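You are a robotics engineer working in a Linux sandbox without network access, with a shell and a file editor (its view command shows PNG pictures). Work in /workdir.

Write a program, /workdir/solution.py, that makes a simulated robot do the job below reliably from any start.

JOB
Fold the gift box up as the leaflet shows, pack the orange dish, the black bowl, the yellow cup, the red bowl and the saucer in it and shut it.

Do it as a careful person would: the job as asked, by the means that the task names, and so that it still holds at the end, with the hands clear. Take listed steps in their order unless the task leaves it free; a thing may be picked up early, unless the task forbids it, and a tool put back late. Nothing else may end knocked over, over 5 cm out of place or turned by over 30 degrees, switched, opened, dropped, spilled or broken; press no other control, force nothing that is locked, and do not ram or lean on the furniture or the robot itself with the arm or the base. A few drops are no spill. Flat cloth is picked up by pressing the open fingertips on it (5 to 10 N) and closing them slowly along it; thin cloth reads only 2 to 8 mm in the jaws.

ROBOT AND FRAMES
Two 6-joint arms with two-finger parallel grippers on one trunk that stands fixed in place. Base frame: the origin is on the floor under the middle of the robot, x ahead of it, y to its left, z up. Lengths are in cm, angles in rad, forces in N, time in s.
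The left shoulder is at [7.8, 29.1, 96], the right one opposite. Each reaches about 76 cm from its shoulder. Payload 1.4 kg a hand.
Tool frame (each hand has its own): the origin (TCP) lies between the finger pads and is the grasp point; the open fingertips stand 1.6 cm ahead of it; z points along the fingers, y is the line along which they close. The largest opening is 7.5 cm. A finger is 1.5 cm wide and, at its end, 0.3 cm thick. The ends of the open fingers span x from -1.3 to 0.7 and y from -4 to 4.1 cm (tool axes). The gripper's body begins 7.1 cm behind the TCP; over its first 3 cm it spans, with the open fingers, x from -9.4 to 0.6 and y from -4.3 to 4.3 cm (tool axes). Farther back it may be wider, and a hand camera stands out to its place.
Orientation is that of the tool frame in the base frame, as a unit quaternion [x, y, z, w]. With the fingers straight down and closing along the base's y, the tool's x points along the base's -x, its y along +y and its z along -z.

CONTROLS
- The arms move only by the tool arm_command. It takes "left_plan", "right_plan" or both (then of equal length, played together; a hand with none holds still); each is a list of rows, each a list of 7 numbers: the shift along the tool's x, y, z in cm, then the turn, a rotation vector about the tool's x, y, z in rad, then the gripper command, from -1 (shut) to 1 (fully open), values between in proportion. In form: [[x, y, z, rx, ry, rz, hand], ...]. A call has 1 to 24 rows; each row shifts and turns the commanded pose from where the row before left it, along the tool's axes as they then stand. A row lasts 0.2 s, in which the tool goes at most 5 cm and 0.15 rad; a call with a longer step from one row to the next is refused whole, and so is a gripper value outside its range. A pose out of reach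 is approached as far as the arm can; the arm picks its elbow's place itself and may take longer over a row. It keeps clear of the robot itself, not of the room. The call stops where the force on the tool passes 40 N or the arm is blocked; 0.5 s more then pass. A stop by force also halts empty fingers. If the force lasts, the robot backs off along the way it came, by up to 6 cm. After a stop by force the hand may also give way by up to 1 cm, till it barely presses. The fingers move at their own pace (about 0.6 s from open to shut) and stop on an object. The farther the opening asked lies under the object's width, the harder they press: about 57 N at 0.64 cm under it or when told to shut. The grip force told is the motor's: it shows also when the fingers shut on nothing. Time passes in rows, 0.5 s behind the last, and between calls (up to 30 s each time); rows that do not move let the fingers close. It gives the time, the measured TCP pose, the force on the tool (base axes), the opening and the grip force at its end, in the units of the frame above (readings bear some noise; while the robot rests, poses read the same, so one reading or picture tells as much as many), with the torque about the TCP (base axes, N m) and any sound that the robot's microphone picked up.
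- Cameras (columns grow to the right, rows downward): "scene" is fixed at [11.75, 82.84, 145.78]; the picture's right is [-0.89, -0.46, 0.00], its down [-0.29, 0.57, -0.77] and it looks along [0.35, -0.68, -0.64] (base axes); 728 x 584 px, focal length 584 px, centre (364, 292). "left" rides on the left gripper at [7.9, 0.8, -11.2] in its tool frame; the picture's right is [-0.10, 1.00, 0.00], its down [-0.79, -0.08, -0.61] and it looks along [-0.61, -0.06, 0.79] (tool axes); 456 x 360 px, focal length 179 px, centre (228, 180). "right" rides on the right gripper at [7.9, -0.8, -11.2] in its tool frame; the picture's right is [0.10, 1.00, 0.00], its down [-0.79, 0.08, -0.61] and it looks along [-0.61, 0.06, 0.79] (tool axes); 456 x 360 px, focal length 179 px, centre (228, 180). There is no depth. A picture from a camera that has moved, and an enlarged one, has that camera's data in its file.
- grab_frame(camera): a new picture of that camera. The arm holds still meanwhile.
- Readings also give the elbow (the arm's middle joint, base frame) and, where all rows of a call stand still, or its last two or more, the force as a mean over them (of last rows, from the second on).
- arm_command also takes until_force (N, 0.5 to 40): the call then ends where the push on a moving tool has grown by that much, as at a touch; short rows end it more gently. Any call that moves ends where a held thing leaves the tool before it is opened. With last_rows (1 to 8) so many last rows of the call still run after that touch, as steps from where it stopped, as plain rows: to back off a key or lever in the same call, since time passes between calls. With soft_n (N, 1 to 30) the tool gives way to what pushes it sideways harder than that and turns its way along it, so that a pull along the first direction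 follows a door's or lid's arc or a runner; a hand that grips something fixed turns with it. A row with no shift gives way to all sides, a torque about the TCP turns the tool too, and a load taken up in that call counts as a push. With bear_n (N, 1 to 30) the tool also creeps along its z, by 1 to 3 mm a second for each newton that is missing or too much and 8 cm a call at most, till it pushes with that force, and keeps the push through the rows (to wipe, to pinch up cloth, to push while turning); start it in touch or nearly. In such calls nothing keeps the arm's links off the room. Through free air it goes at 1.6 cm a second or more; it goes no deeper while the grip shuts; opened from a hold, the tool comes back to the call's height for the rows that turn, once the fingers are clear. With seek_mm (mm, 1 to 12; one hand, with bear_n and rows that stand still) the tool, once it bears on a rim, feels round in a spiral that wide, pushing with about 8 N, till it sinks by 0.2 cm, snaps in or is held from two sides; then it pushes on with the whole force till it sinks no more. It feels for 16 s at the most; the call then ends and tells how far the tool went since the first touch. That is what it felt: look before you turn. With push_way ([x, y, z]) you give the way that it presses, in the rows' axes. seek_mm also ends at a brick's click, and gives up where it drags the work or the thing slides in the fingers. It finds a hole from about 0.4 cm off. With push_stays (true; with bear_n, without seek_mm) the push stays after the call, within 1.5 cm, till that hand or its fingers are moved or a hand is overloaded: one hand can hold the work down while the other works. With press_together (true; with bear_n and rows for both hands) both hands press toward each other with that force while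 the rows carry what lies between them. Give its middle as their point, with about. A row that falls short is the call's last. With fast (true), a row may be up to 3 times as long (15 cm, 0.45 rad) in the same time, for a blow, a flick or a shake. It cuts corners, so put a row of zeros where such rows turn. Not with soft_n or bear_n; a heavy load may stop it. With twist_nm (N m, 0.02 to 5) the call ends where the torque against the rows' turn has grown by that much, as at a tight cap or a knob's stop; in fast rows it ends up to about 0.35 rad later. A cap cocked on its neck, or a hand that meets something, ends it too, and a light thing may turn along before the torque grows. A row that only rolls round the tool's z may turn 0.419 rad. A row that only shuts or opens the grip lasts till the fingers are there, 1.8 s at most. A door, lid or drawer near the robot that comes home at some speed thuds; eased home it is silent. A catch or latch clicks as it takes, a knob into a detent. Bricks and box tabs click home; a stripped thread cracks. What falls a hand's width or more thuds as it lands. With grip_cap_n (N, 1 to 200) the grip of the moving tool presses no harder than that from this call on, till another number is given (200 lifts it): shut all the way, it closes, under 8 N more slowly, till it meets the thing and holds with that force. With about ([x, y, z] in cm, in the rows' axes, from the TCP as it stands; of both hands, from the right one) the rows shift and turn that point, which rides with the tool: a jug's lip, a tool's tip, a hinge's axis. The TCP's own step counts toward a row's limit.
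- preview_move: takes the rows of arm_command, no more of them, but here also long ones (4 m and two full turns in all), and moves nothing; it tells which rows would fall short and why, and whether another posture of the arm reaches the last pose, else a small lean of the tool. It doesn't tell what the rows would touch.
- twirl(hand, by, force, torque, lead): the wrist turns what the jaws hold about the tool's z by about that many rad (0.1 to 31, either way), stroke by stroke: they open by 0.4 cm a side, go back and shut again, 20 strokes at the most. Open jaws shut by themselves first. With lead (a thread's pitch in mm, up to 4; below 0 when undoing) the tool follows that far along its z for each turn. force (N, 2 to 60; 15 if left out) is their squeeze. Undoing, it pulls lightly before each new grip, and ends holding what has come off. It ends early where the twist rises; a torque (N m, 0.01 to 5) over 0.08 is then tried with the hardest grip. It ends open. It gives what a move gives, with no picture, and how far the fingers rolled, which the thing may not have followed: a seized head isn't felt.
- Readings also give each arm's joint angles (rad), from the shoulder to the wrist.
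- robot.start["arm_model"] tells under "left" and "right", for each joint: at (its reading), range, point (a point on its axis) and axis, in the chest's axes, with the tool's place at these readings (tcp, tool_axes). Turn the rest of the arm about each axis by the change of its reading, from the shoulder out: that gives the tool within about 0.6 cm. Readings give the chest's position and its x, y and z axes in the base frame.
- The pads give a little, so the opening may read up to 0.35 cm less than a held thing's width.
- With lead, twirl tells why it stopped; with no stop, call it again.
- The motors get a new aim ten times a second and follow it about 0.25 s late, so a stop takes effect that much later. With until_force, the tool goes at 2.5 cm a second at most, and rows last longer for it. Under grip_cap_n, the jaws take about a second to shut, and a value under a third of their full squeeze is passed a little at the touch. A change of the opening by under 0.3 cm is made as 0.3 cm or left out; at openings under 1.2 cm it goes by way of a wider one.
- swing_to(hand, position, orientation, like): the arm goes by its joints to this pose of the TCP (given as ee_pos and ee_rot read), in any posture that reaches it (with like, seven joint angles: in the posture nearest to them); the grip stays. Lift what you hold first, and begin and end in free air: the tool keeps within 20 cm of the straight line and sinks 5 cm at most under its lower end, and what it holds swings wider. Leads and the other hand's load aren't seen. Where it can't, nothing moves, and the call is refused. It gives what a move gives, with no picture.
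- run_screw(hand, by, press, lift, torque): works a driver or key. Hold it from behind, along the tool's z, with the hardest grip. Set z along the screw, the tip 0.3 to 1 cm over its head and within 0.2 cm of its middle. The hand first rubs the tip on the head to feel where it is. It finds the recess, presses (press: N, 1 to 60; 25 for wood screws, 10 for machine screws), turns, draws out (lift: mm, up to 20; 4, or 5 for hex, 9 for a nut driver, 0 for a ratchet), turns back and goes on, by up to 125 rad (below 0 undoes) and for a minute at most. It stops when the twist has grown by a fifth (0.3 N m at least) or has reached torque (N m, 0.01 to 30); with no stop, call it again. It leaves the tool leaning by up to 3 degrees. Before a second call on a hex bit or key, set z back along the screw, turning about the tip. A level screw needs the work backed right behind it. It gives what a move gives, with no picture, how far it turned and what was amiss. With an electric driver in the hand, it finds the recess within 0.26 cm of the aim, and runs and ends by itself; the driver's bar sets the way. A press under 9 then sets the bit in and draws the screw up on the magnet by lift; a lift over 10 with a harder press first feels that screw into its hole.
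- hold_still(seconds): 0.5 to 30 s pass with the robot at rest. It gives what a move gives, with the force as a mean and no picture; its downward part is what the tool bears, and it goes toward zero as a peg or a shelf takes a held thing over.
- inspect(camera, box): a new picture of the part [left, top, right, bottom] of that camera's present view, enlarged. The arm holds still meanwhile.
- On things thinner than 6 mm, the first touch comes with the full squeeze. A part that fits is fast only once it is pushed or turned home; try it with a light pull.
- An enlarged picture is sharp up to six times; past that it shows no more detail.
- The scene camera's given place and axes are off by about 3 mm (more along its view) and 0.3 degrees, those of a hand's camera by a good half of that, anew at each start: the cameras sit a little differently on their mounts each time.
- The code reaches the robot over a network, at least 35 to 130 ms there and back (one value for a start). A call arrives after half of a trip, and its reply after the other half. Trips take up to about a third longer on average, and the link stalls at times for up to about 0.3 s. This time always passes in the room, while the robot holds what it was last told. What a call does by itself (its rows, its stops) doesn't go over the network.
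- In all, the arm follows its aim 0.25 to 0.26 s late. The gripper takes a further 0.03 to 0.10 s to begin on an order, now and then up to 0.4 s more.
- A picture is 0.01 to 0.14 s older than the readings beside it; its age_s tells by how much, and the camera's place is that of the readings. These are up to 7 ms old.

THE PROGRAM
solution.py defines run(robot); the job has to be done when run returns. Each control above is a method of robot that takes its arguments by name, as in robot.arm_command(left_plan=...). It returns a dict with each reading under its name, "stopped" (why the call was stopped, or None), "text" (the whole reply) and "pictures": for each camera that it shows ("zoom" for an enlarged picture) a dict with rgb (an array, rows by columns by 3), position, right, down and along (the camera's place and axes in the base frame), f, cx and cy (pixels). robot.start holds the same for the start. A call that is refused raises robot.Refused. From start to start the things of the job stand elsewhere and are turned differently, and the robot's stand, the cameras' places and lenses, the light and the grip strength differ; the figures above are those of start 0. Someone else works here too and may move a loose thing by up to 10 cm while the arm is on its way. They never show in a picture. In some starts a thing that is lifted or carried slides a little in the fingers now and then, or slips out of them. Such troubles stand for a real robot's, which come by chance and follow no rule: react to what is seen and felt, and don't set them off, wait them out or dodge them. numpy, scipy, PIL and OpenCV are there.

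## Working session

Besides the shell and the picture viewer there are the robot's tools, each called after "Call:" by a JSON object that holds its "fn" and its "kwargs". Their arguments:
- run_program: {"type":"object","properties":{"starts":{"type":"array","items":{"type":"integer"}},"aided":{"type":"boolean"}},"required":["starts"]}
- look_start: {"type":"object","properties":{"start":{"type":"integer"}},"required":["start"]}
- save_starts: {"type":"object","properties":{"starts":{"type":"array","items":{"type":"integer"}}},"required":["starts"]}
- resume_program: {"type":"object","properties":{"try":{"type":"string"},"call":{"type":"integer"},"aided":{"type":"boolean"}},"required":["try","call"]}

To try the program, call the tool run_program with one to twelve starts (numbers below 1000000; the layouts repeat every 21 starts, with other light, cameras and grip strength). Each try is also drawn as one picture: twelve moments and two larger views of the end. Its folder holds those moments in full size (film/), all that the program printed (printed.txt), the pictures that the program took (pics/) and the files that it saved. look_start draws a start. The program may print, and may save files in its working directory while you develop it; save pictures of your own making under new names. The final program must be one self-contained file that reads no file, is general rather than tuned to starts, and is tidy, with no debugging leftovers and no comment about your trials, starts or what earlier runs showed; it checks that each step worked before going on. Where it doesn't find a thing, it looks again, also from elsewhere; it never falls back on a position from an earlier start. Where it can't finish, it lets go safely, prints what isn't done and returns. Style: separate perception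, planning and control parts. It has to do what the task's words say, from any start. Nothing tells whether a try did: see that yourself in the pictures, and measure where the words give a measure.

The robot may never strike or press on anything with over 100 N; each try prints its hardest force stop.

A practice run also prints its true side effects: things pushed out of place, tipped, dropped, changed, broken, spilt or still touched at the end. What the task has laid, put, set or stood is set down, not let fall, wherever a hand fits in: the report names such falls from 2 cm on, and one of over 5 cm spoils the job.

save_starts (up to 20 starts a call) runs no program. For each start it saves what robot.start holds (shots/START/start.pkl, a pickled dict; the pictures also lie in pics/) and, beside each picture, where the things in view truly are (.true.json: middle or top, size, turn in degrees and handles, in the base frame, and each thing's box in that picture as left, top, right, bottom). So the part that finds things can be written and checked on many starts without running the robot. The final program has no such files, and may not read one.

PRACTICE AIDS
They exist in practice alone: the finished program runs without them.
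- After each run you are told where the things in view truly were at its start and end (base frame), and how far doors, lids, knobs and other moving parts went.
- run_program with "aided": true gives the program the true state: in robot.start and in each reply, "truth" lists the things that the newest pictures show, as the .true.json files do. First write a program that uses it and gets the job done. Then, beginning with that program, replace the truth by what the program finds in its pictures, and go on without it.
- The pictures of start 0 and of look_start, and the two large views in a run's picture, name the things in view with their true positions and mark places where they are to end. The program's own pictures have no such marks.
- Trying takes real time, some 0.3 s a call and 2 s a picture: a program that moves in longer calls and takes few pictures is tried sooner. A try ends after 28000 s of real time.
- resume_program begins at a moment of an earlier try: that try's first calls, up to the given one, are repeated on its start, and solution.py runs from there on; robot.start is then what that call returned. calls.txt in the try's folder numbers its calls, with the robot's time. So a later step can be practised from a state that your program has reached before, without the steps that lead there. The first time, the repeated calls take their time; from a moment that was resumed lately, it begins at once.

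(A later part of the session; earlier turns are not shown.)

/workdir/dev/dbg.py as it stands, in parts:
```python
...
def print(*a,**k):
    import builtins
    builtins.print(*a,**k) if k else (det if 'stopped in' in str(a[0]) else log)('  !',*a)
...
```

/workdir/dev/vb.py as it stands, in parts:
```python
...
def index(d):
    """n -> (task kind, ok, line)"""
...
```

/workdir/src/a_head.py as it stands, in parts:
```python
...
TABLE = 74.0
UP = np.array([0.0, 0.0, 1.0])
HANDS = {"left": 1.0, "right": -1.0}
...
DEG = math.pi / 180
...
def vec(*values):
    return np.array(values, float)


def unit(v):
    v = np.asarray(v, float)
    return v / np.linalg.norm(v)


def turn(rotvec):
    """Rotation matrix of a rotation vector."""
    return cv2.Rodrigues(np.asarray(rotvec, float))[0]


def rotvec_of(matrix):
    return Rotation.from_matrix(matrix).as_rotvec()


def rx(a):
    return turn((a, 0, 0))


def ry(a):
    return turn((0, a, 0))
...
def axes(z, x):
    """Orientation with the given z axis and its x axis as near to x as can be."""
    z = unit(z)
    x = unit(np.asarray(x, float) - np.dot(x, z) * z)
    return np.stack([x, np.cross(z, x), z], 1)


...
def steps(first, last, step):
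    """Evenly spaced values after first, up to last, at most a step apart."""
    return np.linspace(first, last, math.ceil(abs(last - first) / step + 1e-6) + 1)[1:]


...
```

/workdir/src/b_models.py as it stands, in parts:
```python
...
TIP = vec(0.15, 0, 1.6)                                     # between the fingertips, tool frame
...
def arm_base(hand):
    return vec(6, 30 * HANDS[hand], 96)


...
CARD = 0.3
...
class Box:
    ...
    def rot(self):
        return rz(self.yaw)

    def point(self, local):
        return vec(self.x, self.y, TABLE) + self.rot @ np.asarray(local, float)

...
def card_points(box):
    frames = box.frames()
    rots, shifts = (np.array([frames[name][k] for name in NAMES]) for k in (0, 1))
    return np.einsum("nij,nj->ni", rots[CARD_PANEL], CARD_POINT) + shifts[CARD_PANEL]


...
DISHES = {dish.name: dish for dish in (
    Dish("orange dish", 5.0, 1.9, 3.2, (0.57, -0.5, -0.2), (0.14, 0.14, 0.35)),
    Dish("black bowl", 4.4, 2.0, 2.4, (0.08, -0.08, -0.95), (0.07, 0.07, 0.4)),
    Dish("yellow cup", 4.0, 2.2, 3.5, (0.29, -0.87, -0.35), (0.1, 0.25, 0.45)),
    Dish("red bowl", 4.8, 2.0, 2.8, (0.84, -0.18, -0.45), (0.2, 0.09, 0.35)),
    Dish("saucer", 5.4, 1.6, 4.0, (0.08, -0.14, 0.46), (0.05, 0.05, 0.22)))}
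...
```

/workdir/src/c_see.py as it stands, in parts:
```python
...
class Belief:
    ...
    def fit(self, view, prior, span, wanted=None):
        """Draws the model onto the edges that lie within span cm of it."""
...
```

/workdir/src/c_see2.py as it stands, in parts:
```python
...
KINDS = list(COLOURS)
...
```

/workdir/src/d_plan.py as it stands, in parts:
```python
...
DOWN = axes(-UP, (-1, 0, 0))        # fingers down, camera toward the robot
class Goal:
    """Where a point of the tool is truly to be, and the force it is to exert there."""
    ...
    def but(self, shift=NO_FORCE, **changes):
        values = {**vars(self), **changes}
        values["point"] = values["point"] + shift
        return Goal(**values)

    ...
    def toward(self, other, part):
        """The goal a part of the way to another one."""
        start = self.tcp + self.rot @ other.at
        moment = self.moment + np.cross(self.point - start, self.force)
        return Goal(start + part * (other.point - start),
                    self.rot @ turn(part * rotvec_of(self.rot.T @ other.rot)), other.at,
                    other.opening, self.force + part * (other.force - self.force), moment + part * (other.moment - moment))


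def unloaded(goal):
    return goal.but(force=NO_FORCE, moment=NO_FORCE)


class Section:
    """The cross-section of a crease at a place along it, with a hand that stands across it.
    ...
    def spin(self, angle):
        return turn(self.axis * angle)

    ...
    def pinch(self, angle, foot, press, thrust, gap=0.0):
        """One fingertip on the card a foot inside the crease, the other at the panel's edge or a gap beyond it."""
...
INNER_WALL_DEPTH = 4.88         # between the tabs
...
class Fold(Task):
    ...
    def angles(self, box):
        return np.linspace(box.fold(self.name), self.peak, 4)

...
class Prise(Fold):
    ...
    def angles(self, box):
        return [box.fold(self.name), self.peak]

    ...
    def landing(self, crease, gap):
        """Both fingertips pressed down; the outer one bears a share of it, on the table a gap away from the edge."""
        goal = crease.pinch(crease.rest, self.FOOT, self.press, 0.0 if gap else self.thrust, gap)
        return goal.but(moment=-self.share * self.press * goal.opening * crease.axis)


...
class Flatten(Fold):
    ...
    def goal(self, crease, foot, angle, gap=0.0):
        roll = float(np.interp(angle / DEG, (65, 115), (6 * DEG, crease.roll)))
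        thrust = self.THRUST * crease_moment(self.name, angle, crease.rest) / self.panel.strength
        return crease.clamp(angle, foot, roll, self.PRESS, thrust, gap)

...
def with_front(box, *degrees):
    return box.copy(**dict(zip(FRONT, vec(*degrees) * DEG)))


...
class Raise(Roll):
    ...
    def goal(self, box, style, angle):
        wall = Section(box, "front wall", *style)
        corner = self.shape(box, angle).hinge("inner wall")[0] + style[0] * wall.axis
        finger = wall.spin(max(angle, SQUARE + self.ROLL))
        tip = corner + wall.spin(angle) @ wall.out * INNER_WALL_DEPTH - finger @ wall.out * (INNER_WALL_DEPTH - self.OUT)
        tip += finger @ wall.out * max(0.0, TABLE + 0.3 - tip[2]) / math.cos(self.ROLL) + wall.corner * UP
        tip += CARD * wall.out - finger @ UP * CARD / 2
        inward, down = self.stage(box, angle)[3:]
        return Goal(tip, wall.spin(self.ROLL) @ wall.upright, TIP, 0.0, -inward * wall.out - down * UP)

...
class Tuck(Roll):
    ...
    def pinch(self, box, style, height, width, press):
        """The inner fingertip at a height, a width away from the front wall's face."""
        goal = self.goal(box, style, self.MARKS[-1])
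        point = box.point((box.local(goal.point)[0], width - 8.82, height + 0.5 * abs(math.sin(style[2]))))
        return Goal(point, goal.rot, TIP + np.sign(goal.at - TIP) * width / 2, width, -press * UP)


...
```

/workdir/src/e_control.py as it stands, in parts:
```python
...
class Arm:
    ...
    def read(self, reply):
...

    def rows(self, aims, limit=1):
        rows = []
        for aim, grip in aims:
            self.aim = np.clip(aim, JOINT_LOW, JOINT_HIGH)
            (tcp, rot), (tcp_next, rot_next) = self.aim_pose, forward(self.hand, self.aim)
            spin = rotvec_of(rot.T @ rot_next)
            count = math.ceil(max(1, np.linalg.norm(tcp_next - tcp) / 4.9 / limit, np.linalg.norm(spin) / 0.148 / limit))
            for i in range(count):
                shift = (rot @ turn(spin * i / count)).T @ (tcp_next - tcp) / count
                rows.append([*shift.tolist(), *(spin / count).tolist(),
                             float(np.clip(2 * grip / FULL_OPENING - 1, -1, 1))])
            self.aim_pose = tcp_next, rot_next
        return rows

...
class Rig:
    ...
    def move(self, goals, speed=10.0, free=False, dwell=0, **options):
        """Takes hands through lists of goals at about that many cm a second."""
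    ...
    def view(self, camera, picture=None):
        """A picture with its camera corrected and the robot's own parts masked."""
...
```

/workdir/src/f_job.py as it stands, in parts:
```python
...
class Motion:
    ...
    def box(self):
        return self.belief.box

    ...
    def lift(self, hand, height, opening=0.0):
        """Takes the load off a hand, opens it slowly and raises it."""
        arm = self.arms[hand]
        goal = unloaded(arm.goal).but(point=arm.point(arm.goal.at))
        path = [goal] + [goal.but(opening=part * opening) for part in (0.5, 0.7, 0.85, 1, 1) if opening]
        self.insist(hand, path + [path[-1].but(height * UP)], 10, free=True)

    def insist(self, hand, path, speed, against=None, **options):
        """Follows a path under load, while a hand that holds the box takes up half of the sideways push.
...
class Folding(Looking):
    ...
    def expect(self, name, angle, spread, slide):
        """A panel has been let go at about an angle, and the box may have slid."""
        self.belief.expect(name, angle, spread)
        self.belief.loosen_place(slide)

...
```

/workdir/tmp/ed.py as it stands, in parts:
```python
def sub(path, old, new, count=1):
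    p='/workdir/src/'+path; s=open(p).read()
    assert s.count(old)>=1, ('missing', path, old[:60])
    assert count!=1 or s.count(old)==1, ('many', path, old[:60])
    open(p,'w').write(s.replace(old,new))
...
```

```bash
cd /workdir && cat src/d_plan2.py
```

```text
# ======================================================================================
# Planning: reach, clearance, routes and the place of the box
# ======================================================================================
# A margin is positive when all is well; one unit is about a centimetre or a tenth of a radian.

HAND_PLANES = [np.unique(ConvexHull(part).equations.round(5), axis=0) for part in hand_hulls(0.0)[4:]]
PLATFORM_FRONT, PLATFORM_TOP = 16.3, 89.0
BENT_ELBOW = 0.68
AMPLE = 1.5


def strain(margin):
    """What a short margin costs."""
    return np.where(margin > 0, np.maximum(0, AMPLE - margin) ** 2 / AMPLE, math.inf)


def raised_points(box, touched=()):
    """Points of the card and the contents that stand above the table, and which of them lie on certain panels."""
    points = np.vstack([card_points(box)] + [box.point(spot) + DISHES[name].points for name, spot in box.contents.items()])
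    gripped = np.zeros(len(points), bool)
    gripped[:len(CARD_PANEL)] = np.isin(CARD_PANEL, [NAMES.index(name) for name in touched])
    raised = points[:, 2] > TABLE + 0.6
    return points[raised], gripped[raised]


def hand_margin(goal, points, gripped):
    """Clearance of the hand from the table and from points, of which some may be between the jaws."""
    local = (points - goal.tcp) @ goal.rot
    from_finger = np.column_stack([local[:, 0], np.abs(local[:, 1]) - goal.opening / 2, local[:, 2]])[~gripped]
    margin = AMPLE
    for k, planes in enumerate(HAND_PLANES):
        near = from_finger if k < 4 else local
        if len(near):
            margin = min(margin, (near @ planes[:, :3].T + planes[:, 3]).max(1).min() - (0.1 if k < 3 else 0.5))
    for k, hull in enumerate(hand_hulls(goal.opening)):
        if k not in (0, 4):
            margin = min(margin, (hull @ goal.rot[2]).min() + goal.tcp[2] - TABLE - (0.4 if k in (1, 5) else 1.0))
    return margin


def posture_margin(q):
    return np.minimum(10 * joint_margin(q) - 1, np.nan_to_num(10 * (q[..., 2] - BENT_ELBOW), nan=-9))


def balls_gap(first, second):
    """The least gap between two sets of balls, for any leading axes."""
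    (a, radii), (b, other_radii) = first, second
    squares = dot(a, a)[..., None] + dot(b, b)[..., None, :] - 2 * a @ b.swapaxes(-1, -2)
    return (np.sqrt(np.maximum(squares, 0)) - radii[:, None] - other_radii).min((-1, -2))


def platform_margin(balls):
    centres, radii = balls
    beyond = np.maximum(centres[..., [0, 2]] - vec(PLATFORM_FRONT, PLATFORM_TOP), 0)
    return (np.linalg.norm(beyond, axis=-1) - radii)[..., :-4].min(-1) - 1.5


def place_rotations(places):
    out, side = arm_plane(places[:, 2])
    return np.stack([out, side, 0 * out + UP], -1)


def at_places(points, places):
    """Points of a box that stands at the origin, for each of many places (rows of x, y and yaw)."""
    return points @ place_rotations(places).swapaxes(1, 2) + (places * vec(1, 1, 0))[:, None]


def path_between(start, end):
    count = np.linalg.norm((end - start) * vec(1, 1, 20)) + 1
    return start + steps(0, 1, 1 / count)[:, None] * (end - start)


class Way:
    """One hand and one style for a task, with the goals for a box that stands at the origin."""

    def __init__(self, hand, style, kind, goals, support, cost, tall):
        self.hand, self.style, self.kind = hand, style, kind
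        self.support, self.cost, self.tall = np.array(support), cost, tall
        self.opening = max(goal.opening for goal in goals)
        self.tcps, self.rots, self.points, self.forces, self.moments = (
            np.array([getattr(goal, key) for goal in goals]) for key in ("tcp", "rot", "point", "force", "moment"))


class Planner:
    DRAG_COST, PARK_COST, RETRY_COST, CLOSED = 1.5, 1.5, 0.6, 30.0
    GRID = np.stack(np.meshgrid(np.arange(26, 57, 3), np.arange(-24, 13, 4), np.arange(-40, 41, 10) * DEG,
                                indexing="ij"), -1)

    def __init__(self, room):
        self.room = room
        self.maps = {}
        self.attempts, self.tried = Counter(), Counter()    # of tasks, and of their ways
        self.here = Counter()                               # of tasks since the box was last moved

    # ---- One task ----

    def room_margin(self, balls):
        centres, radii = balls
        return np.minimum(platform_margin(balls), (self.room.leaflet_distance(centres) - radii).min(-1) - 0.5)

    def in_the_way(self, balls, names):
        """For each dish, whether an arm comes too near it; the last axes of the balls are goal, ball and place."""
        centres, radii = balls
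        return [(self.room.dish_distance(name, centres) - radii).min((-1, -2)) < 0.8 for name in names]

    def ways(self, task, box, shapes, shifts=()):
        """The ways in which a hand keeps clear of the box itself, the least awkward first."""
        box = box.placed(0, 0, 0)
        clouds = [raised_points(shape.placed(0, 0, 0), task.touched) for shape in shapes]
        points = clouds[0][0]
        tall = cKDTree(points) if len(clouds) == 1 and (points[:, 2] > TABLE + 10).any() else None
        ways = []
        for style in task.styles(box):
            goals = task.goals(box, style)
            margin = task.brush + min(hand_margin(goal, *cloud) for goal, cloud in zip(itertools.cycle(goals), clouds))
            if margin > 0:
                cost = task.awkwardness(style) + strain(margin) + task.blindness(goals[0], points)
                support = task.support(box, style)
                for shifted in (box.placed(*shift) for shift in shifts):
                    goals, support = goals + task.goals(shifted, style), support + task.support(shifted, style)
                for hand in task.hands:
                    kind = str(task), hand, task.kind_of(style)
                    ways.append(Way(hand, style, kind, goals, support, cost + self.RETRY_COST * self.tried[kind], tall))
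        return sorted(ways, key=lambda way: way.cost)

    def note(self, task):
        """Should a task be needed again, other ways and places than those it has had are the better."""
        self.attempts[str(task)] += 1
        if isinstance(task, (Drag, Slide)):
            self.here.clear()
        else:
            self.here[str(task)] += 1
            self.tried.update(way.kind for way in (task.way, task.taken) if way)

    def rate(self, way, places, index, dishes=()):
        """Of the places with some indices, those where a way is open; its cost and the arm's balls there.

        The balls are those of the arm as it lies and as it is commanded.
        """
        rots = place_rotations(places[index])
        q = inverse(way.hand, at_places(way.tcps, places[index]), rots[:, None] @ way.rots)
        margin = np.minimum(posture_margin(q).min(1),
                            self.room.table_margin(at_places(way.support, places[index])).min(1) * 2 - 2)
        index, rots, q, margin = (array[margin > 0] for array in (index, rots, q, margin))
        if len(index) == 0:
            return index, margin, None
        lag = give(way.hand, q, at_places(way.points, places[index]), way.forces @ rots.swapaxes(1, 2),
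                   way.moments @ rots.swapaxes(1, 2))
        lying, commanded = (arm_balls(way.hand, posture, way.opening) for posture in (q, q + lag))
        margins = [10 * joint_margin(q + lag), 20 * (0.28 - np.linalg.norm(lag[..., 3:], axis=-1)),
                   5 * (1.25 - overreach(way.hand, q, lag)), self.room_margin(lying), platform_margin(commanded)]
        if way.tall:
            local = (lying[0][..., -10:, :] - (places[index] * vec(1, 1, 0))[:, None, None]) @ rots[:, None]
            margins.append((way.tall.query(local, distance_upper_bound=10)[0] - lying[1][-10:]).min(-1))
        cost = way.cost + strain(np.minimum(margin, np.min(margins, (0, 2))))
        cost = cost + self.PARK_COST * 2 * sum(self.in_the_way(lying, dishes))
        return index, cost, (np.concatenate([lying[0], commanded[0]], 2), np.tile(lying[1], 2))

    def best(self, task, box, places, depth, dishes=()):
        """For each place the least cost of a task, with the worker's and the holder's way.

        Holders are sought for that many of each hand's best ways.
        """
        shapes, everywhere = task.shapes(box), np.arange(len(places))
        costs = {hand: np.full((len(places), depth), math.inf) for hand in HANDS}
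        workers = {hand: np.full((len(places), depth), None) for hand in HANDS}
        centres = {}
        for way in self.ways(task, box, shapes, task.shifts):
            known = costs[way.hand]
            index, cost, balls = self.rate(way, places, everywhere[known.max(1) > way.cost], dishes)
            better = cost < known[index].max(1)
            if better.any():
                slots = index[better], known[index[better]].argmax(1)
                centres.setdefault(way.hand, np.zeros((*known.shape, *balls[0].shape[1:])))[slots] = balls[0][better]
                known[slots], workers[way.hand][slots] = cost[better], way
        total, chosen = np.full(len(places), math.inf), np.full((len(places), 2), None)

        def offer(index, cost, hand, holder):
            better = cost.min(1) < total[index]
            index, slots = index[better], cost[better].argmin(1)
            total[index], chosen[index, 0], chosen[index, 1] = cost[better].min(1), workers[hand][index, slots], holder

        if not task.holding:
            for hand in HANDS:
                offer(everywhere, costs[hand], hand, None)
        for holder in self.ways(task.holding, box, shapes, task.shifts) if task.holding else ():
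            hand = OTHER[holder.hand]
            index, cost, balls = self.rate(holder, places, everywhere[costs[hand].min(1) + holder.cost < total], dishes)
            if len(index):
                gaps = balls_gap((centres[hand][index], balls[1]), (balls[0][:, None], balls[1])).min(-1)
                offer(index, costs[hand][index] + cost[:, None] + strain(gaps / 2 - 1.2), hand, holder)
        return total, chosen

    def choose(self, task, box):
        """Gives a task its best way where the box stands; returns the cost."""
        cost, chosen = self.best(task, box, box.place[None], 12 if task.holding else 1, list(self.room.dishes))
        task.way, task.holder = chosen[0]
        return cost[0]

    def by_grip(self, task, box):
        """The best cost and way of grasping a dish, for each hand and grip."""
        others, found = [name for name in self.room.dishes if name != task.name], {}
        for way in self.ways(task, box, task.shapes(box)):
            key = way.hand, task.grip(way.style)
            if way.cost < found.get(key, [math.inf])[0]:
                cost = self.rate(way, box.place[None], np.arange(1), others)[1].min(initial=math.inf)
                if cost < found.get(key, [math.inf])[0]:
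                    found[key] = cost, way
        return found

    def choose_transfer(self, task, box):
        """Gives a task that moves a dish its best ways of taking it and of putting it down; returns the cost."""
        takes = self.by_grip(task.taking(box, self.room.dishes[task.name]), box)
        puts = self.by_grip(task, box)
        options = [(takes[key][0] + puts[key][0], takes[key][1], puts[key][1]) for key in takes if key in puts]
        cost, task.taken, task.way = min(options, key=lambda row: row[0], default=(math.inf, None, None))
        return cost

    def parking(self, name, box, path=()):
        """The task of putting a dish within easy reach, clear of the box where it is and where it will go."""
        card = at_places(card_points(box.placed(0, 0, 0))[::3], np.array([box.place, *path]))
        spots = level_grid(vec(45, 0, TABLE), (24, 66), 2.0).reshape(-1, 3)
        clearance = cKDTree(card.reshape(-1, 3)[:, :2]).query(spots[:, :2])[0] - DISHES[name].radius
        margins = [clearance - 3, self.room.table_margin(spots) - 4.5, self.room.leaflet_distance(spots) - 9,
                   np.linalg.norm(spots - self.room.dishes[name], axis=1) - 5]
        margins += [self.room.dish_distance(other, spots) - 6.5 for other in self.room.dishes if other != name]
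        chosen = []
        for hand in HANDS:
            merit = (np.minimum(clearance, 14) - 0.3 * np.abs(np.linalg.norm((spots - arm_base(hand))[:, :2], axis=1) - 42)
                     - 0.06 * np.linalg.norm(spots - self.room.dishes[name], axis=1))
            merit[np.min(margins, 0) < 0] = -math.inf
            for _ in range(2):
                if merit.max() > -math.inf:
                    chosen.append(spots[merit.argmax()])
                    merit[np.linalg.norm(spots - chosen[-1], axis=1) < 8] = -math.inf
        for kind in (Park, Draw):
            task = kind(name, [box.local(spot) for spot in chosen])
            if self.choose_transfer(task, box) < math.inf:
                return task
        del self.room.dishes[name]
        raise Setback(f"the {name} can't be moved")

    # ---- The whole job ----

    def remaining(self, box):
        """The tasks that are left, each with the box as it should be by then."""
        tasks = []
        while task := next_task(box, self.attempts):
            if isinstance(task, Pack) and task.name in self.room.dishes:
                task.hands = [min(HANDS, key=lambda hand: np.linalg.norm(self.room.dishes[task.name] - arm_base(hand)))]
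            tasks.append((task, box))
            box = task.outcome(box)
        return tasks

    def standing_room(self, box, places):
        """Where the box has its floor on the table and is clear of the leaflet and the robot."""
        floor = np.column_stack([PANELS["floor"].outline, [TABLE] * 4])
        card = at_places(card_points(box.placed(0, 0, 0))[::5], places)
        return ((self.room.table_margin(at_places(floor, places)).min(1) > 0.8)
                & (self.room.leaflet_distance(card).min(1) > 1.5) & (card[..., 0].min(1) > PLATFORM_FRONT + 1))

    def cost_map(self, task, box, anew=False):
        """A task's cost at each place of the grid, with a share of the cost round it, as the box may slide."""
        key = str(task), tuple(task.hands)
        if anew or key not in self.maps:
            places = self.GRID.reshape(-1, 3)
            cost, free = np.full(len(places), self.CLOSED), self.standing_room(box, places)
            cost[free] = np.minimum(self.best(task, box, places[free], 2 if task.holding else 1)[0], self.CLOSED)
            around = uniform_filter(np.minimum(cost, cost.min() + 5).reshape(self.GRID.shape[:3]), 3, mode="nearest")
            self.maps[key] = cost + 0.3 * np.maximum(0, around.ravel() - cost)
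        return self.maps[key]

    def swept_dishes(self, box, path):
        """The dishes that the box would meet on a path, or that its raised lid would keep the hands from."""
        card = at_places(card_points(box.placed(0, 0, 0))[::2], path[::-2])
        berth = np.full(card.shape[:2], 2.5)
        berth[0, card[0, :, 2] > TABLE + 8] = 9.0
        return [name for name in self.room.dishes if (self.room.dish_distance(name, card * vec(1, 1, 0)) < berth).any()]

    def dragging(self, box, path):
        """The cost and the task of taking the box along a path of places."""
        task = Slide() if box.locked else Drag()
        task.path = path
        task.shifts = (path[[len(path) // 2, -1]] - box.place) @ box.rot
        return self.choose(task, box), task

    def relocation(self, box, tasks, cost_here):
        """The task of moving the box, if the rest of the job is the easier for it."""
        places, later = self.GRID.reshape(-1, 3), 0.0
        for task, shape in tasks[:0:-1]:
            later = later + self.cost_map(task, shape)
            later = np.minimum(later, later.min() + self.DRAG_COST + 1)
        apart = np.linalg.norm((places - box.place) * vec(1, 1, 20), axis=1)
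        now = self.cost_map(*tasks[0], anew=cost_here > 2.5)
        failures = self.here[str(tasks[0][0])]
        best_total, best = min(cost_here + failures, self.CLOSED + 5) + (later + 0 * apart)[apart.argmin()], None
        totals = np.where((apart > 2 + failures) & (now < self.CLOSED), now + later + self.DRAG_COST + 0.04 * apart, math.inf)
        options = []
        for k in np.argsort(totals)[:120]:
            path = path_between(box.place, places[k])
            if totals[k] < best_total and self.standing_room(box, path[len(path) // 2:]).all():
                options.append((totals[k] + self.PARK_COST * len(self.swept_dishes(box, path)), path))
        for total, path in sorted(options, key=lambda row: row[0])[:20]:
            if total + 0.5 < best_total:
                cost, task = self.dragging(box, path)
                if total + cost / 2 < best_total:
                    best_total, best = total + cost / 2, task
        return best

    def plan(self, box):
        """The next task with its ways: one of the job's, or moving the box or a dish to make room for it."""
        tasks = self.remaining(box)
        if not tasks:
            return None
        task = tasks[0][0]
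        cost = self.choose(task, box)
        drag = self.relocation(box, tasks, cost)
        if drag:
            for name in self.swept_dishes(box, drag.path):
                return self.parking(name, box, drag.path)
            task = drag
        elif cost == math.inf:
            self.note(task)
            raise Setback(f"no hand can {task}")
        elif isinstance(task, Pack):
            return task if self.choose_transfer(task, box) < cost + 4 else self.parking(task.name, box)
        elif isinstance(task, Lift):
            for name in self.swept_dishes(Push().outcome(box), box.place[None]):
                return self.parking(name, box)
        for way in filter(None, (task.way, task.holder)):
            balls = self.rate(way, box.place[None], np.arange(1))[2]
            lying = balls[0][:, :, :len(balls[1]) // 2], balls[1][:len(balls[1]) // 2]
            for name, near in zip(self.room.dishes, self.in_the_way(lying, self.room.dishes)):
                if near[0]:
                    return self.parking(name, box, drag.path if drag else ())
        return task

    # ---- Routes and lookouts ----

    def clearance(self, hand, opening, shapes, other_balls, held=None):
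        """A function that tells how clear of everything an arm is in its postures, whichever shape the box has."""
        tree = cKDTree(np.vstack([raised_points(box)[0] for box in shapes] + [shapes[0].point((0, 0, 0))]))

        def margins(q):
            centres, radii = balls = arm_balls(hand, q, opening)
            distances = [centres[..., 2] - TABLE, tree.query(centres, distance_upper_bound=15)[0]]
            distances += [self.room.dish_distance(name, centres) for name in self.room.dishes if name != held]
            return np.min([self.room_margin(balls), (np.min(distances, 0) - radii).min(-1),
                           balls_gap(balls, other_balls) - 2], 0)

        return margins

    def route(self, hand, start, end, margins):
        """Goals that take a hand from one posture to another, clear of everything."""
        def lifted(q, height):
            tcp, rot = forward(hand, q)
            raised = inverse(hand, tcp + height * UP, rot)
            return raised if posture_margin(raised) > -0.5 else q - vec(0, height / 50, 0, 0, 0, 0)

        if joint_margin(end) < -0.05:
            raise Setback(f"the {hand} hand's goal is out of reach")
        generator = np.random.default_rng(0)
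        ends = np.minimum(margins(np.array([start, end])), 2.5) - 0.3
        for attempt in range(600):
            height = (0, 4, 8, 14, 20)[attempt % 5]
            vias = [start, lifted(start, height), lifted(end, height), end]
            if attempt >= 5:
                via = (vias[1] + vias[2]) / 2 + generator.normal(size=6) * min(0.6, 0.1 + attempt / 300)
                if posture_margin(via) < 0:
                    continue
                vias.insert(2, via)
            path = np.array([a + part * (b - a) for a, b in zip(vias, vias[1:])
                             for part in steps(0, 1, 0.07 / (np.abs((b - a) * vec(1, 1, 1, 0.6, 0.6, 0.6)).max() + 1e-6))])
            tcps, rots = forward(hand, path)
            wanted = np.min([ends[k] + 0.3 * np.linalg.norm(tcps - forward(hand, q)[0], axis=1)
                             for k, q in enumerate((start, end))], 0)
            if (margins(path) >= np.minimum(wanted, 2.5)).all():
                return [Goal(tcp + rot @ TIP, rot) for tcp, rot in zip(tcps, rots)]
        raise Setback(f"no clear route for the {hand} hand")

    def lookout(self, hand, target, bearing, margins):
        """A goal from which the hand's camera sees a point, if it can from a bearing off the arm's own."""
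        own = math.atan2(*(target - arm_base(hand))[1::-1])
        for distance, part, lean in itertools.product((33, 40, 48), (1, 0.5, 0), vec(0, 15, -15, 30, 45) * DEG):
            rot = rz(own + part * bearing) @ ry(-lean) @ DOWN
            goal = Goal(target, rot, CAMERA_PLACE + distance * CLEAR_SIGHT, FULL_OPENING)
            q = inverse(hand, goal.tcp, rot)
            if posture_margin(q) > 0.5 and margins(q) > 3:
                return goal.but(point=goal.tcp + rot @ TIP, at=TIP)
        return None
```

```bash
cd /workdir && which black autopep8 yapf ruff flake8 pyflakes 2>/dev/null; awk 'length>120 {print FILENAME": "FNR": "length": "$0}' src/*.py; cat tmp/ed.py
```

```text
src/b_models.py: 390: 121:         return np.linalg.norm(local - np.clip(local, (0, -self.WIDTH / 2, 0), (self.DEPTH, self.WIDTH / 2, self.HEIGHT)),
src/c_see.py: 294: 125:         self.rumours = []                       # unexpected shapes that single pictures have shown, with the cameras' places
src/c_see.py: 361: 124:         """The tabs have clicked, which squares the front wall and the sides, but may leave the inner wall a little high."""
src/c_see.py: 489: 130:                     other.expect(crease, *((25 * DEG, 15 * DEG) if crease == "wall top" else (self.box.angles[crease], 40 * DEG)))
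src/c_see.py: 502: 121:         """A crease that no hand has touched is taken to have turned far only once pictures from two places show that."""
src/c_see.py: 506: 124:         if not turned or any(np.abs(fit.mean - mean)[turned].max() < 12 * DEG and np.linalg.norm(view.given_at - place) > 10
src/c_see2.py: 120: 138:         scores -= (margin < 0.5) | (np.min([np.linalg.norm((grid - arm_base(hand))[..., :2], axis=-1) for hand in HANDS], 0) > self.REACH)
src/c_see2.py: 121: 124:         scores, feet = scores[rim:-rim, rim:-rim].ravel(), grid[rim:-rim, rim:-rim].reshape(-1, 3) - 0.85 * dish.height * UP
src/c_see2.py: 122: 122:         pixels = np.argwhere(cv2.medianBlur(np.uint8((kinds == KINDS.index(dish.name)) & (view.hidden == 0)), 3))[:, ::-1]
src/d_plan.py: 36: 123:                     other.opening, self.force + part * (other.force - self.force), moment + part * (other.moment - moment))
src/d_plan.py: 123: 123:     chain, RESULTS = (), ()     # creases that turn together; rows of their likely angles and spread afterwards, in degrees
src/d_plan.py: 151: 124:         """The shapes that the task may leave, each with its creases' spreads; with a spread, also the one it began with."""
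src/d_plan.py: 155: 127:         return [(box.copy(**dict(zip(self.chain, vec(*row) * DEG))), dict.fromkeys(self.chain, row[-1] * DEG)) for row in rows]
src/d_plan.py: 263: 122:     """Lifts a panel off the table: one fingertip presses inside the crease, the other on the edge, and the hand rolls."""
src/d_plan.py: 291: 124:         return [self.landing(crease, self.GAP), crease.pinch(crease.rest + crease.roll, self.FOOT, self.press, self.thrust)]
src/d_plan.py: 322: 121:     """Folds an upright panel far over, so that it stays upright: one fingertip presses inside it, and the jaws close."""
src/d_plan.py: 448: 121:         tip = corner + wall.spin(angle) @ wall.out * INNER_WALL_DEPTH - finger @ wall.out * (INNER_WALL_DEPTH - self.OUT)
src/d_plan.py: 460: 122:     """Folds the narrow wall top, which wouldn't give before the inner wall does, in jaws that reach beyond its crease."""
src/d_plan.py: 537: 124:         wall, crease = Section(box, "front wall", *style), Section(with_front(box, front, top, inner), "inner wall", *style)
src/d_plan.py: 670: 121:         return Goal(corner - finger @ (bite * wall.out + (CARD + wall.corner) * UP), wall.spin(wall.roll) @ wall.upright,
src/d_plan.py: 782: 125:         gaps = cKDTree(points).query(eyes[:, None] + parts[:, None] * (dish - eyes[:, None]))[0] if len(points) else math.inf
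src/d_plan2.py: 21: 123:     points = np.vstack([card_points(box)] + [box.point(spot) + DISHES[name].points for name, spot in box.contents.items()])
src/d_plan2.py: 231: 123:             merit = (np.minimum(clearance, 14) - 0.3 * np.abs(np.linalg.norm((spots - arm_base(hand))[:, :2], axis=1) - 42)
src/d_plan2.py: 299: 126:         totals = np.where((apart > 2 + failures) & (now < self.CLOSED), now + later + self.DRAG_COST + 0.04 * apart, math.inf)
src/d_plan2.py: 375: 123:                              for part in steps(0, 1, 0.07 / (np.abs((b - a) * vec(1, 1, 1, 0.6, 0.6, 0.6)).max() + 1e-6))])
src/e_control.py: 108: 121:             count = math.ceil(max(1, np.linalg.norm(tcp_next - tcp) / 4.9 / limit, np.linalg.norm(spin) / 0.148 / limit))
src/f_job.py: 66: 123:         """Follows a path at an offset, which grows, though never upward, till the tool is at the end along some base axes.
src/f_job.py: 84: 127:             self.insist(hand, [unloaded(goal).but(offset), goal.but(offset, force=0.2 * goal.force, moment=0.2 * goal.moment)],
src/f_job.py: 188: 126:             self.rig.move({hand: [Goal(vec(28, (22 + aside) * HANDS[hand], TABLE + 27), DOWN, TIP, arm.grip)]}, 15, free=True)
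src/f_job.py: 282: 123:         holds = {way.hand: (holding, way.style) for holding, way in ((task, task.way), (task.holding, task.holder)) if way}
src/f_job.py: 322: 123:         path += [path[-1].but(opening=min(arm.opening + gap, FULL_OPENING), force=-8 * UP) for gap in (0.0, 0.4, 0.8, 1.4)]
src/f_job.py: 455: 127:         """Pinches both walls hard at the floor, then lightly higher up, where the jaws draw the tabs down into their slots."""
src/f_job.py: 505: 123:         self.insist(task.way.hand, [task.goal(box, task.way.style, angle) for angle in steps(first, last, 3 * DEG)], speed)
src/f_job.py: 671: 127:         self.insist(hand, [drawn.but(0.5 * unit(within.point - drawn.point) + height * UP) for height in (0, 7)], 5, free=True)
def sub(path, old, new, count=1):
    p='/workdir/src/'+path; s=open(p).read()
    assert s.count(old)>=1, ('missing', path, old[:60])
    assert count!=1 or s.count(old)==1, ('many', path, old[:60])
    open(p,'w').write(s.replace(old,new))
def between(path, first, last, new):
    """replace from the start of `first` up to (not including) `last`"""
    p='/workdir/src/'+path; s=open(p).read()
    assert s.count(first)==1, ('first', s.count(first), first[:60])
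    i=s.index(first); j=s.index(last,i+len(first)) if last else len(s)
    open(p,'w').write(s[:i]+new+s[j:])
```

```bash
cd /workdir && cp solution.py tmp/before_wrap.py && cat > tmp/wrap.py <<'E'
from ed import sub
sub('a_head.py','''def rx(a):
    return turn((a, 0, 0))


''','')
sub('b_models.py','''        return np.linalg.norm(local - np.clip(local, (0, -self.WIDTH / 2, 0), (self.DEPTH, self.WIDTH / 2, self.HEIGHT)),
                              axis=-1)''','''        nearest = np.clip(local, (0, -self.WIDTH / 2, 0), (self.DEPTH, self.WIDTH / 2, self.HEIGHT))
        return np.linalg.norm(local - nearest, axis=-1)''')
sub('c_see.py',"# unexpected shapes that single pictures have shown, with the cameras' places","# unexpected shapes seen only once, with the cameras' places")
sub('c_see.py',"The tabs have clicked, which squares the front wall and the sides, but may leave the inner wall a little high.","The tabs have clicked, which squares the front wall and the sides; the inner wall may be a little high.")
sub('c_see.py','''                    other.expect(crease, *((25 * DEG, 15 * DEG) if crease == "wall top" else (self.box.angles[crease], 40 * DEG)))''',
'''                    guess = (25 * DEG, 15 * DEG) if crease == "wall top" else (self.box.angles[crease], 40 * DEG)
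                    other.expect(crease, *guess)''')
sub('c_see.py',"A crease that no hand has touched is taken to have turned far only once pictures from two places show that.","An untouched crease is taken to have turned far only once pictures from two places show that.")
sub('c_see.py','''        if not turned or any(np.abs(fit.mean - mean)[turned].max() < 12 * DEG and np.linalg.norm(view.given_at - place) > 10
                             for mean, place in self.rumours):''','''        if not turned or any(np.abs(fit.mean - mean)[turned].max() < 12 * DEG
                             and np.linalg.norm(view.given_at - place) > 10 for mean, place in self.rumours):''')
sub('c_see2.py','''        scores -= (margin < 0.5) | (np.min([np.linalg.norm((grid - arm_base(hand))[..., :2], axis=-1) for hand in HANDS], 0) > self.REACH)
        scores, feet = scores[rim:-rim, rim:-rim].ravel(), grid[rim:-rim, rim:-rim].reshape(-1, 3) - 0.85 * dish.height * UP
        pixels = np.argwhere(cv2.medianBlur(np.uint8((kinds == KINDS.index(dish.name)) & (view.hidden == 0)), 3))[:, ::-1]
''','''        away = np.min([np.linalg.norm((grid - arm_base(hand))[..., :2], axis=-1) for hand in HANDS], 0)
        scores -= (margin < 0.5) | (away > self.REACH)
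        scores = scores[rim:-rim, rim:-rim].ravel()
        feet = grid[rim:-rim, rim:-rim].reshape(-1, 3) - 0.85 * dish.height * UP
        coloured = np.uint8((kinds == KINDS.index(dish.name)) & (view.hidden == 0))
        pixels = np.argwhere(cv2.medianBlur(coloured, 3))[:, ::-1]
''')
sub('d_plan.py','''                    self.rot @ turn(part * rotvec_of(self.rot.T @ other.rot)), other.at,
                    other.opening, self.force + part''','''                    self.rot @ turn(part * rotvec_of(self.rot.T @ other.rot)), other.at, other.opening,
                    self.force + part''')
sub('d_plan.py','''    chain, RESULTS = (), ()     # creases that turn together; rows of their likely angles and spread afterwards, in degrees
''','''    chain = ()          # creases that turn together
    RESULTS = ()        # rows of their likely angles and spread afterwards, in degrees
''')
sub('d_plan.py',"The shapes that the task may leave, each with its creases' spreads; with a spread, also the one it began with.","The shapes that the task may leave, with their creases' spreads; given a spread, also the first one.")
sub('d_plan.py','''dict.fromkeys(self.chain, row[-1] * DEG)) for row in rows]''','''dict.fromkeys(self.chain, row[-1] * DEG))
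                for row in rows]''')
sub('d_plan.py',"Lifts a panel off the table: one fingertip presses inside the crease, the other on the edge, and the hand rolls.","Lifts a flat panel: one fingertip presses inside the crease, the other on the edge, and the hand rolls.")
sub('d_plan.py','''        return [self.landing(crease, self.GAP), crease.pinch(''','''        return [self.landing(crease, self.GAP),
                crease.pinch(''')
sub('d_plan.py',"Folds an upright panel far over, so that it stays upright: one fingertip presses inside it, and the jaws close.","Folds a raised panel far over, so that it stays upright: one fingertip presses inside it, the jaws close.")
sub('d_plan.py','''        tip = corner + wall.spin(angle) @ wall.out * INNER_WALL_DEPTH - finger @ wall.out * (INNER_WALL_DEPTH - self.OUT)
''','''        edge = corner + wall.spin(angle) @ wall.out * INNER_WALL_DEPTH
        tip = edge - finger @ wall.out * (INNER_WALL_DEPTH - self.OUT)
''')
sub('d_plan.py',"Folds the narrow wall top, which wouldn't give before the inner wall does, in jaws that reach beyond its crease.","Folds the narrow wall top, which wouldn't give before the inner wall, in jaws that reach past its crease.")
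sub('d_plan.py','''        wall, crease = Section(box, "front wall", *style), Section(with_front(box, front, top, inner), "inner wall", *style)
''','''        wall = Section(box, "front wall", *style)
        crease = Section(with_front(box, front, top, inner), "inner wall", *style)
''')
sub('d_plan.py','''(CARD + wall.corner) * UP), wall.spin(wall.roll) @ wall.upright,
                    TIP, 0.0,''','''(CARD + wall.corner) * UP),
                    wall.spin(wall.roll) @ wall.upright, TIP, 0.0,''')
sub('d_plan.py','''        gaps = cKDTree(points).query(eyes[:, None] + parts[:, None] * (dish - eyes[:, None]))[0] if len(points) else math.inf
''','''        rays = eyes[:, None] + parts[:, None] * (dish - eyes[:, None])
        gaps = cKDTree(points).query(rays)[0] if len(points) else math.inf
''')
sub('d_plan2.py','''    points = np.vstack([card_points(box)] + [box.point(spot) + DISHES[name].points for name, spot in box.contents.items()])
''','''    contents = [box.point(spot) + DISHES[name].points for name, spot in box.contents.items()]
    points = np.vstack([card_points(box)] + contents)
''')
sub('d_plan2.py','''            merit = (np.minimum(clearance, 14) - 0.3 * np.abs(np.linalg.norm((spots - arm_base(hand))[:, :2], axis=1) - 42)
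''','''            reach = np.linalg.norm((spots - arm_base(hand))[:, :2], axis=1)
            merit = (np.minimum(clearance, 14) - 0.3 * np.abs(reach - 42)
''')
sub('d_plan2.py','''(now < self.CLOSED), now + later''','''(now < self.CLOSED),
                          now + later''')
sub('d_plan2.py','''            path = np.array([a + part * (b - a) for a, b in zip(vias, vias[1:])
                             for part in steps(0, 1, 0.07 / (np.abs((b - a) * vec(1, 1, 1, 0.6, 0.6, 0.6)).max() + 1e-6))])
''','''            path = np.array([a + part * (b - a) for a, b in zip(vias, vias[1:])
                             for part in steps(0, 1, 0.07 / (np.abs((b - a) * weights).max() + 1e-6))])
''')
sub('d_plan2.py','''        generator = np.random.default_rng(0)
        ends =''','''        generator, weights = np.random.default_rng(0), vec(1, 1, 1, 0.6, 0.6, 0.6)
        ends =''')
sub('e_control.py','''    def rows(self, aims, limit=1):''','''    def rows(self, aims):''')
sub('e_control.py','''/ 4.9 / limit, np.linalg.norm(spin) / 0.148 / limit))''','''/ 4.9, np.linalg.norm(spin) / 0.148))''')
sub('f_job.py',"Follows a path at an offset, which grows, though never upward, till the tool is at the end along some base axes.","Follows a path at an offset that grows, never upward, till the tool is at the end along some base axes.")
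sub('f_job.py','''            self.insist(hand, [unloaded(goal).but(offset), goal.but(offset, force=0.2 * goal.force, moment=0.2 * goal.moment)],
                        4, dwell=1)
''','''            lightly = goal.but(offset, force=0.2 * goal.force, moment=0.2 * goal.moment)
            self.insist(hand, [unloaded(lightly), lightly], 4, dwell=1)
''')
sub('f_job.py','''            arm = self.arms[hand]
            self.rig.move({hand: [Goal(vec(28, (22 + aside) * HANDS[hand], TABLE + 27), DOWN, TIP, arm.grip)]}, 15, free=True)
''','''            goal = Goal(vec(28, (22 + aside) * HANDS[hand], TABLE + 27), DOWN, TIP, self.arms[hand].grip)
            self.rig.move({hand: [goal]}, 15, free=True)
''')
sub('f_job.py','''(holding, way.style) for holding, way in ((task''','''(holding, way.style)
                 for holding, way in ((task''')
sub('f_job.py''',''', force=-8 * UP) for gap in (0.0''',''', force=-8 * UP)
                 for gap in (0.0''')
sub('f_job.py',"Pinches both walls hard at the floor, then lightly higher up, where the jaws draw the tabs down into their slots.","Pinches both walls hard at the floor, then lightly higher up, which draws the tabs down into their slots.")
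sub('f_job.py','''        self.insist(task.way.hand, [task.goal(box, task.way.style, angle) for angle in steps(first, last, 3 * DEG)], speed)
''','''        path = [task.goal(box, task.way.style, angle) for angle in steps(first, last, 3 * DEG)]
        self.insist(task.way.hand, path, speed)
''')
sub('f_job.py','''        self.insist(hand, [drawn.but(0.5 * unit(within.point - drawn.point) + height * UP) for height in (0, 7)], 5, free=True)
''','''        back = 0.5 * unit(within.point - drawn.point)
        self.insist(hand, [drawn.but(back + height * UP) for height in (0, 7)], 5, free=True)
''')
E
cd tmp && python3 wrap.py && cd .. && cat src/[a-y]_*.py > solution.py && python3 -m py_compile solution.py && awk 'length>120' solution.py | wc -l && grep -n 'rows(' solution.py && python3 - <<'E'
import ast,difflib
def u(p):
    t=ast.parse(open(p).read())
    for n in ast.walk(t):
        if isinstance(n,(ast.FunctionDef,ast.ClassDef)) and ast.get_docstring(n): n.body=n.body[1:] or [ast.Pass()]
    return ast.unparse(t).splitlines()
for l in difflib.unified_diff(u('tmp/before_wrap.py'),u('solution.py'),n=0,lineterm=''):
    if not l.startswith('@@'): print(l[:200])
E
python3 tmp/unused.py | grep -v local
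```

```text
0
857:    def rim_rows(self, box, view, span, wanted):
884:            rows, miss, weight, width, index, found = self.rim_rows(self.box, view, span, wanted)
2636:    def rows(self, aims):
2720:            plans[hand] = arm.rows(aims + aims[-1:] * dwell)
--- 
+++ 
-def rx(a):
-    return turn((a, 0, 0))
-
-        return np.linalg.norm(local - np.clip(local, (0, -self.WIDTH / 2, 0), (self.DEPTH, self.WIDTH / 2, self.HEIGHT)), axis=-1)
+        nearest = np.clip(local, (0, -self.WIDTH / 2, 0), (self.DEPTH, self.WIDTH / 2, self.HEIGHT))
+        return np.linalg.norm(local - nearest, axis=-1)
-                    other.expect(crease, *((25 * DEG, 15 * DEG) if crease == 'wall top' else (self.box.angles[crease], 40 * DEG)))
+                    guess = (25 * DEG, 15 * DEG) if crease == 'wall top' else (self.box.angles[crease], 40 * DEG)
+                    other.expect(crease, *guess)
-        scores -= (margin < 0.5) | (np.min([np.linalg.norm((grid - arm_base(hand))[..., :2], axis=-1) for hand in HANDS], 0) > self.REACH)
-        scores, feet = (scores[rim:-rim, rim:-rim].ravel(), grid[rim:-rim, rim:-rim].reshape(-1, 3) - 0.85 * dish.height * UP)
-        pixels = np.argwhere(cv2.medianBlur(np.uint8((kinds == KINDS.index(dish.name)) & (view.hidden == 0)), 3))[:, ::-1]
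+        away = np.min([np.linalg.norm((grid - arm_base(hand))[..., :2], axis=-1) for hand in HANDS], 0)
+        scores -= (margin < 0.5) | (away > self.REACH)
+        scores = scores[rim:-rim, rim:-rim].ravel()
+        feet = grid[rim:-rim, rim:-rim].reshape(-1, 3) - 0.85 * dish.height * UP
+        coloured = np.uint8((kinds == KINDS.index(dish.name)) & (view.hidden == 0))
+        pixels = np.argwhere(cv2.medianBlur(coloured, 3))[:, ::-1]
-    chain, RESULTS = ((), ())
+    chain = ()
+    RESULTS = ()
-        tip = corner + wall.spin(angle) @ wall.out * INNER_WALL_DEPTH - finger @ wall.out * (INNER_WALL_DEPTH - self.OUT)
+        edge = corner + wall.spin(angle) @ wall.out * INNER_WALL_DEPTH
+        tip = edge - finger @ wall.out * (INNER_WALL_DEPTH - self.OUT)
-        wall, crease = (Section(box, 'front wall', *style), Section(with_front(box, front, top, inner), 'inner wall', *style))
+        wall = Section(box, 'front wall', *style)
+        crease = Section(with_front(box, front, top, inner), 'inner wall', *style)
-        gaps = cKDTree(points).query(eyes[:, None] + parts[:, None] * (dish - eyes[:, None]))[0] if len(points) else math.inf
+        rays = eyes[:, None] + parts[:, None] * (dish - eyes[:, None])
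+        gaps = cKDTree(points).query(rays)[0] if len(points) else math.inf
-    points = np.vstack([card_points(box)] + [box.point(spot) + DISHES[name].points for name, spot in box.contents.items()])
+    contents = [box.point(spot) + DISHES[name].points for name, spot in box.contents.items()]
+    points = np.vstack([card_points(box)] + contents)
-            merit = np.minimum(clearance, 14) - 0.3 * np.abs(np.linalg.norm((spots - arm_base(hand))[:, :2], axis=1) - 42) - 0.06 * np.linalg.norm(spots - self.room.dishes[name], axis=1)
+            reach = np.linalg.norm((spots - arm_base(hand))[:, :2], axis=1)
+            merit = np.minimum(clearance, 14) - 0.3 * np.abs(reach - 42) - 0.06 * np.linalg.norm(spots - self.room.dishes[name], axis=1)
-        generator = np.random.default_rng(0)
+        generator, weights = (np.random.default_rng(0), vec(1, 1, 1, 0.6, 0.6, 0.6))
-            path = np.array([a + part * (b - a) for a, b in zip(vias, vias[1:]) for part in steps(0, 1, 0.07 / (np.abs((b - a) * vec(1, 1, 1, 0.6, 0.6, 0.6)).max() + 1e-06))])
+            path = np.array([a + part * (b - a) for a, b in zip(vias, vias[1:]) for part in steps(0, 1, 0.07 / (np.abs((b - a) * weights).max() + 1e-06))])
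-    def rows(self, aims, limit=1):
+    def rows(self, aims):
-            count = math.ceil(max(1, np.linalg.norm(tcp_next - tcp) / 4.9 / limit, np.linalg.norm(spin) / 0.148 / limit))
+            count = math.ceil(max(1, np.linalg.norm(tcp_next - tcp) / 4.9, np.linalg.norm(spin) / 0.148))
-            self.insist(hand, [unloaded(goal).but(offset), goal.but(offset, force=0.2 * goal.force, moment=0.2 * goal.moment)], 4, dwell=1)
+            lightly = goal.but(offset, force=0.2 * goal.force, moment=0.2 * goal.moment)
+            self.insist(hand, [unloaded(lightly), lightly], 4, dwell=1)
-            arm = self.arms[hand]
-            self.rig.move({hand: [Goal(vec(28, (22 + aside) * HANDS[hand], TABLE + 27), DOWN, TIP, arm.grip)]}, 15, free=True)
+            goal = Goal(vec(28, (22 + aside) * HANDS[hand], TABLE + 27), DOWN, TIP, self.arms[hand].grip)
+            self.rig.move({hand: [goal]}, 15, free=True)
-        self.insist(task.way.hand, [task.goal(box, task.way.style, angle) for angle in steps(first, last, 3 * DEG)], speed)
+        path = [task.goal(box, task.way.style, angle) for angle in steps(first, last, 3 * DEG)]
+        self.insist(task.way.hand, path, speed)
-        self.insist(hand, [drawn.but(0.5 * unit(within.point - drawn.point) + height * UP) for height in (0, 7)], 5, free=True)
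+        back = 0.5 * unit(within.point - drawn.point)
+        self.insist(hand, [drawn.but(back + height * UP) for height in (0, 7)], 5, free=True)
def run 3535
def __str__ 1316
attrs never loaded set()
120 0
```

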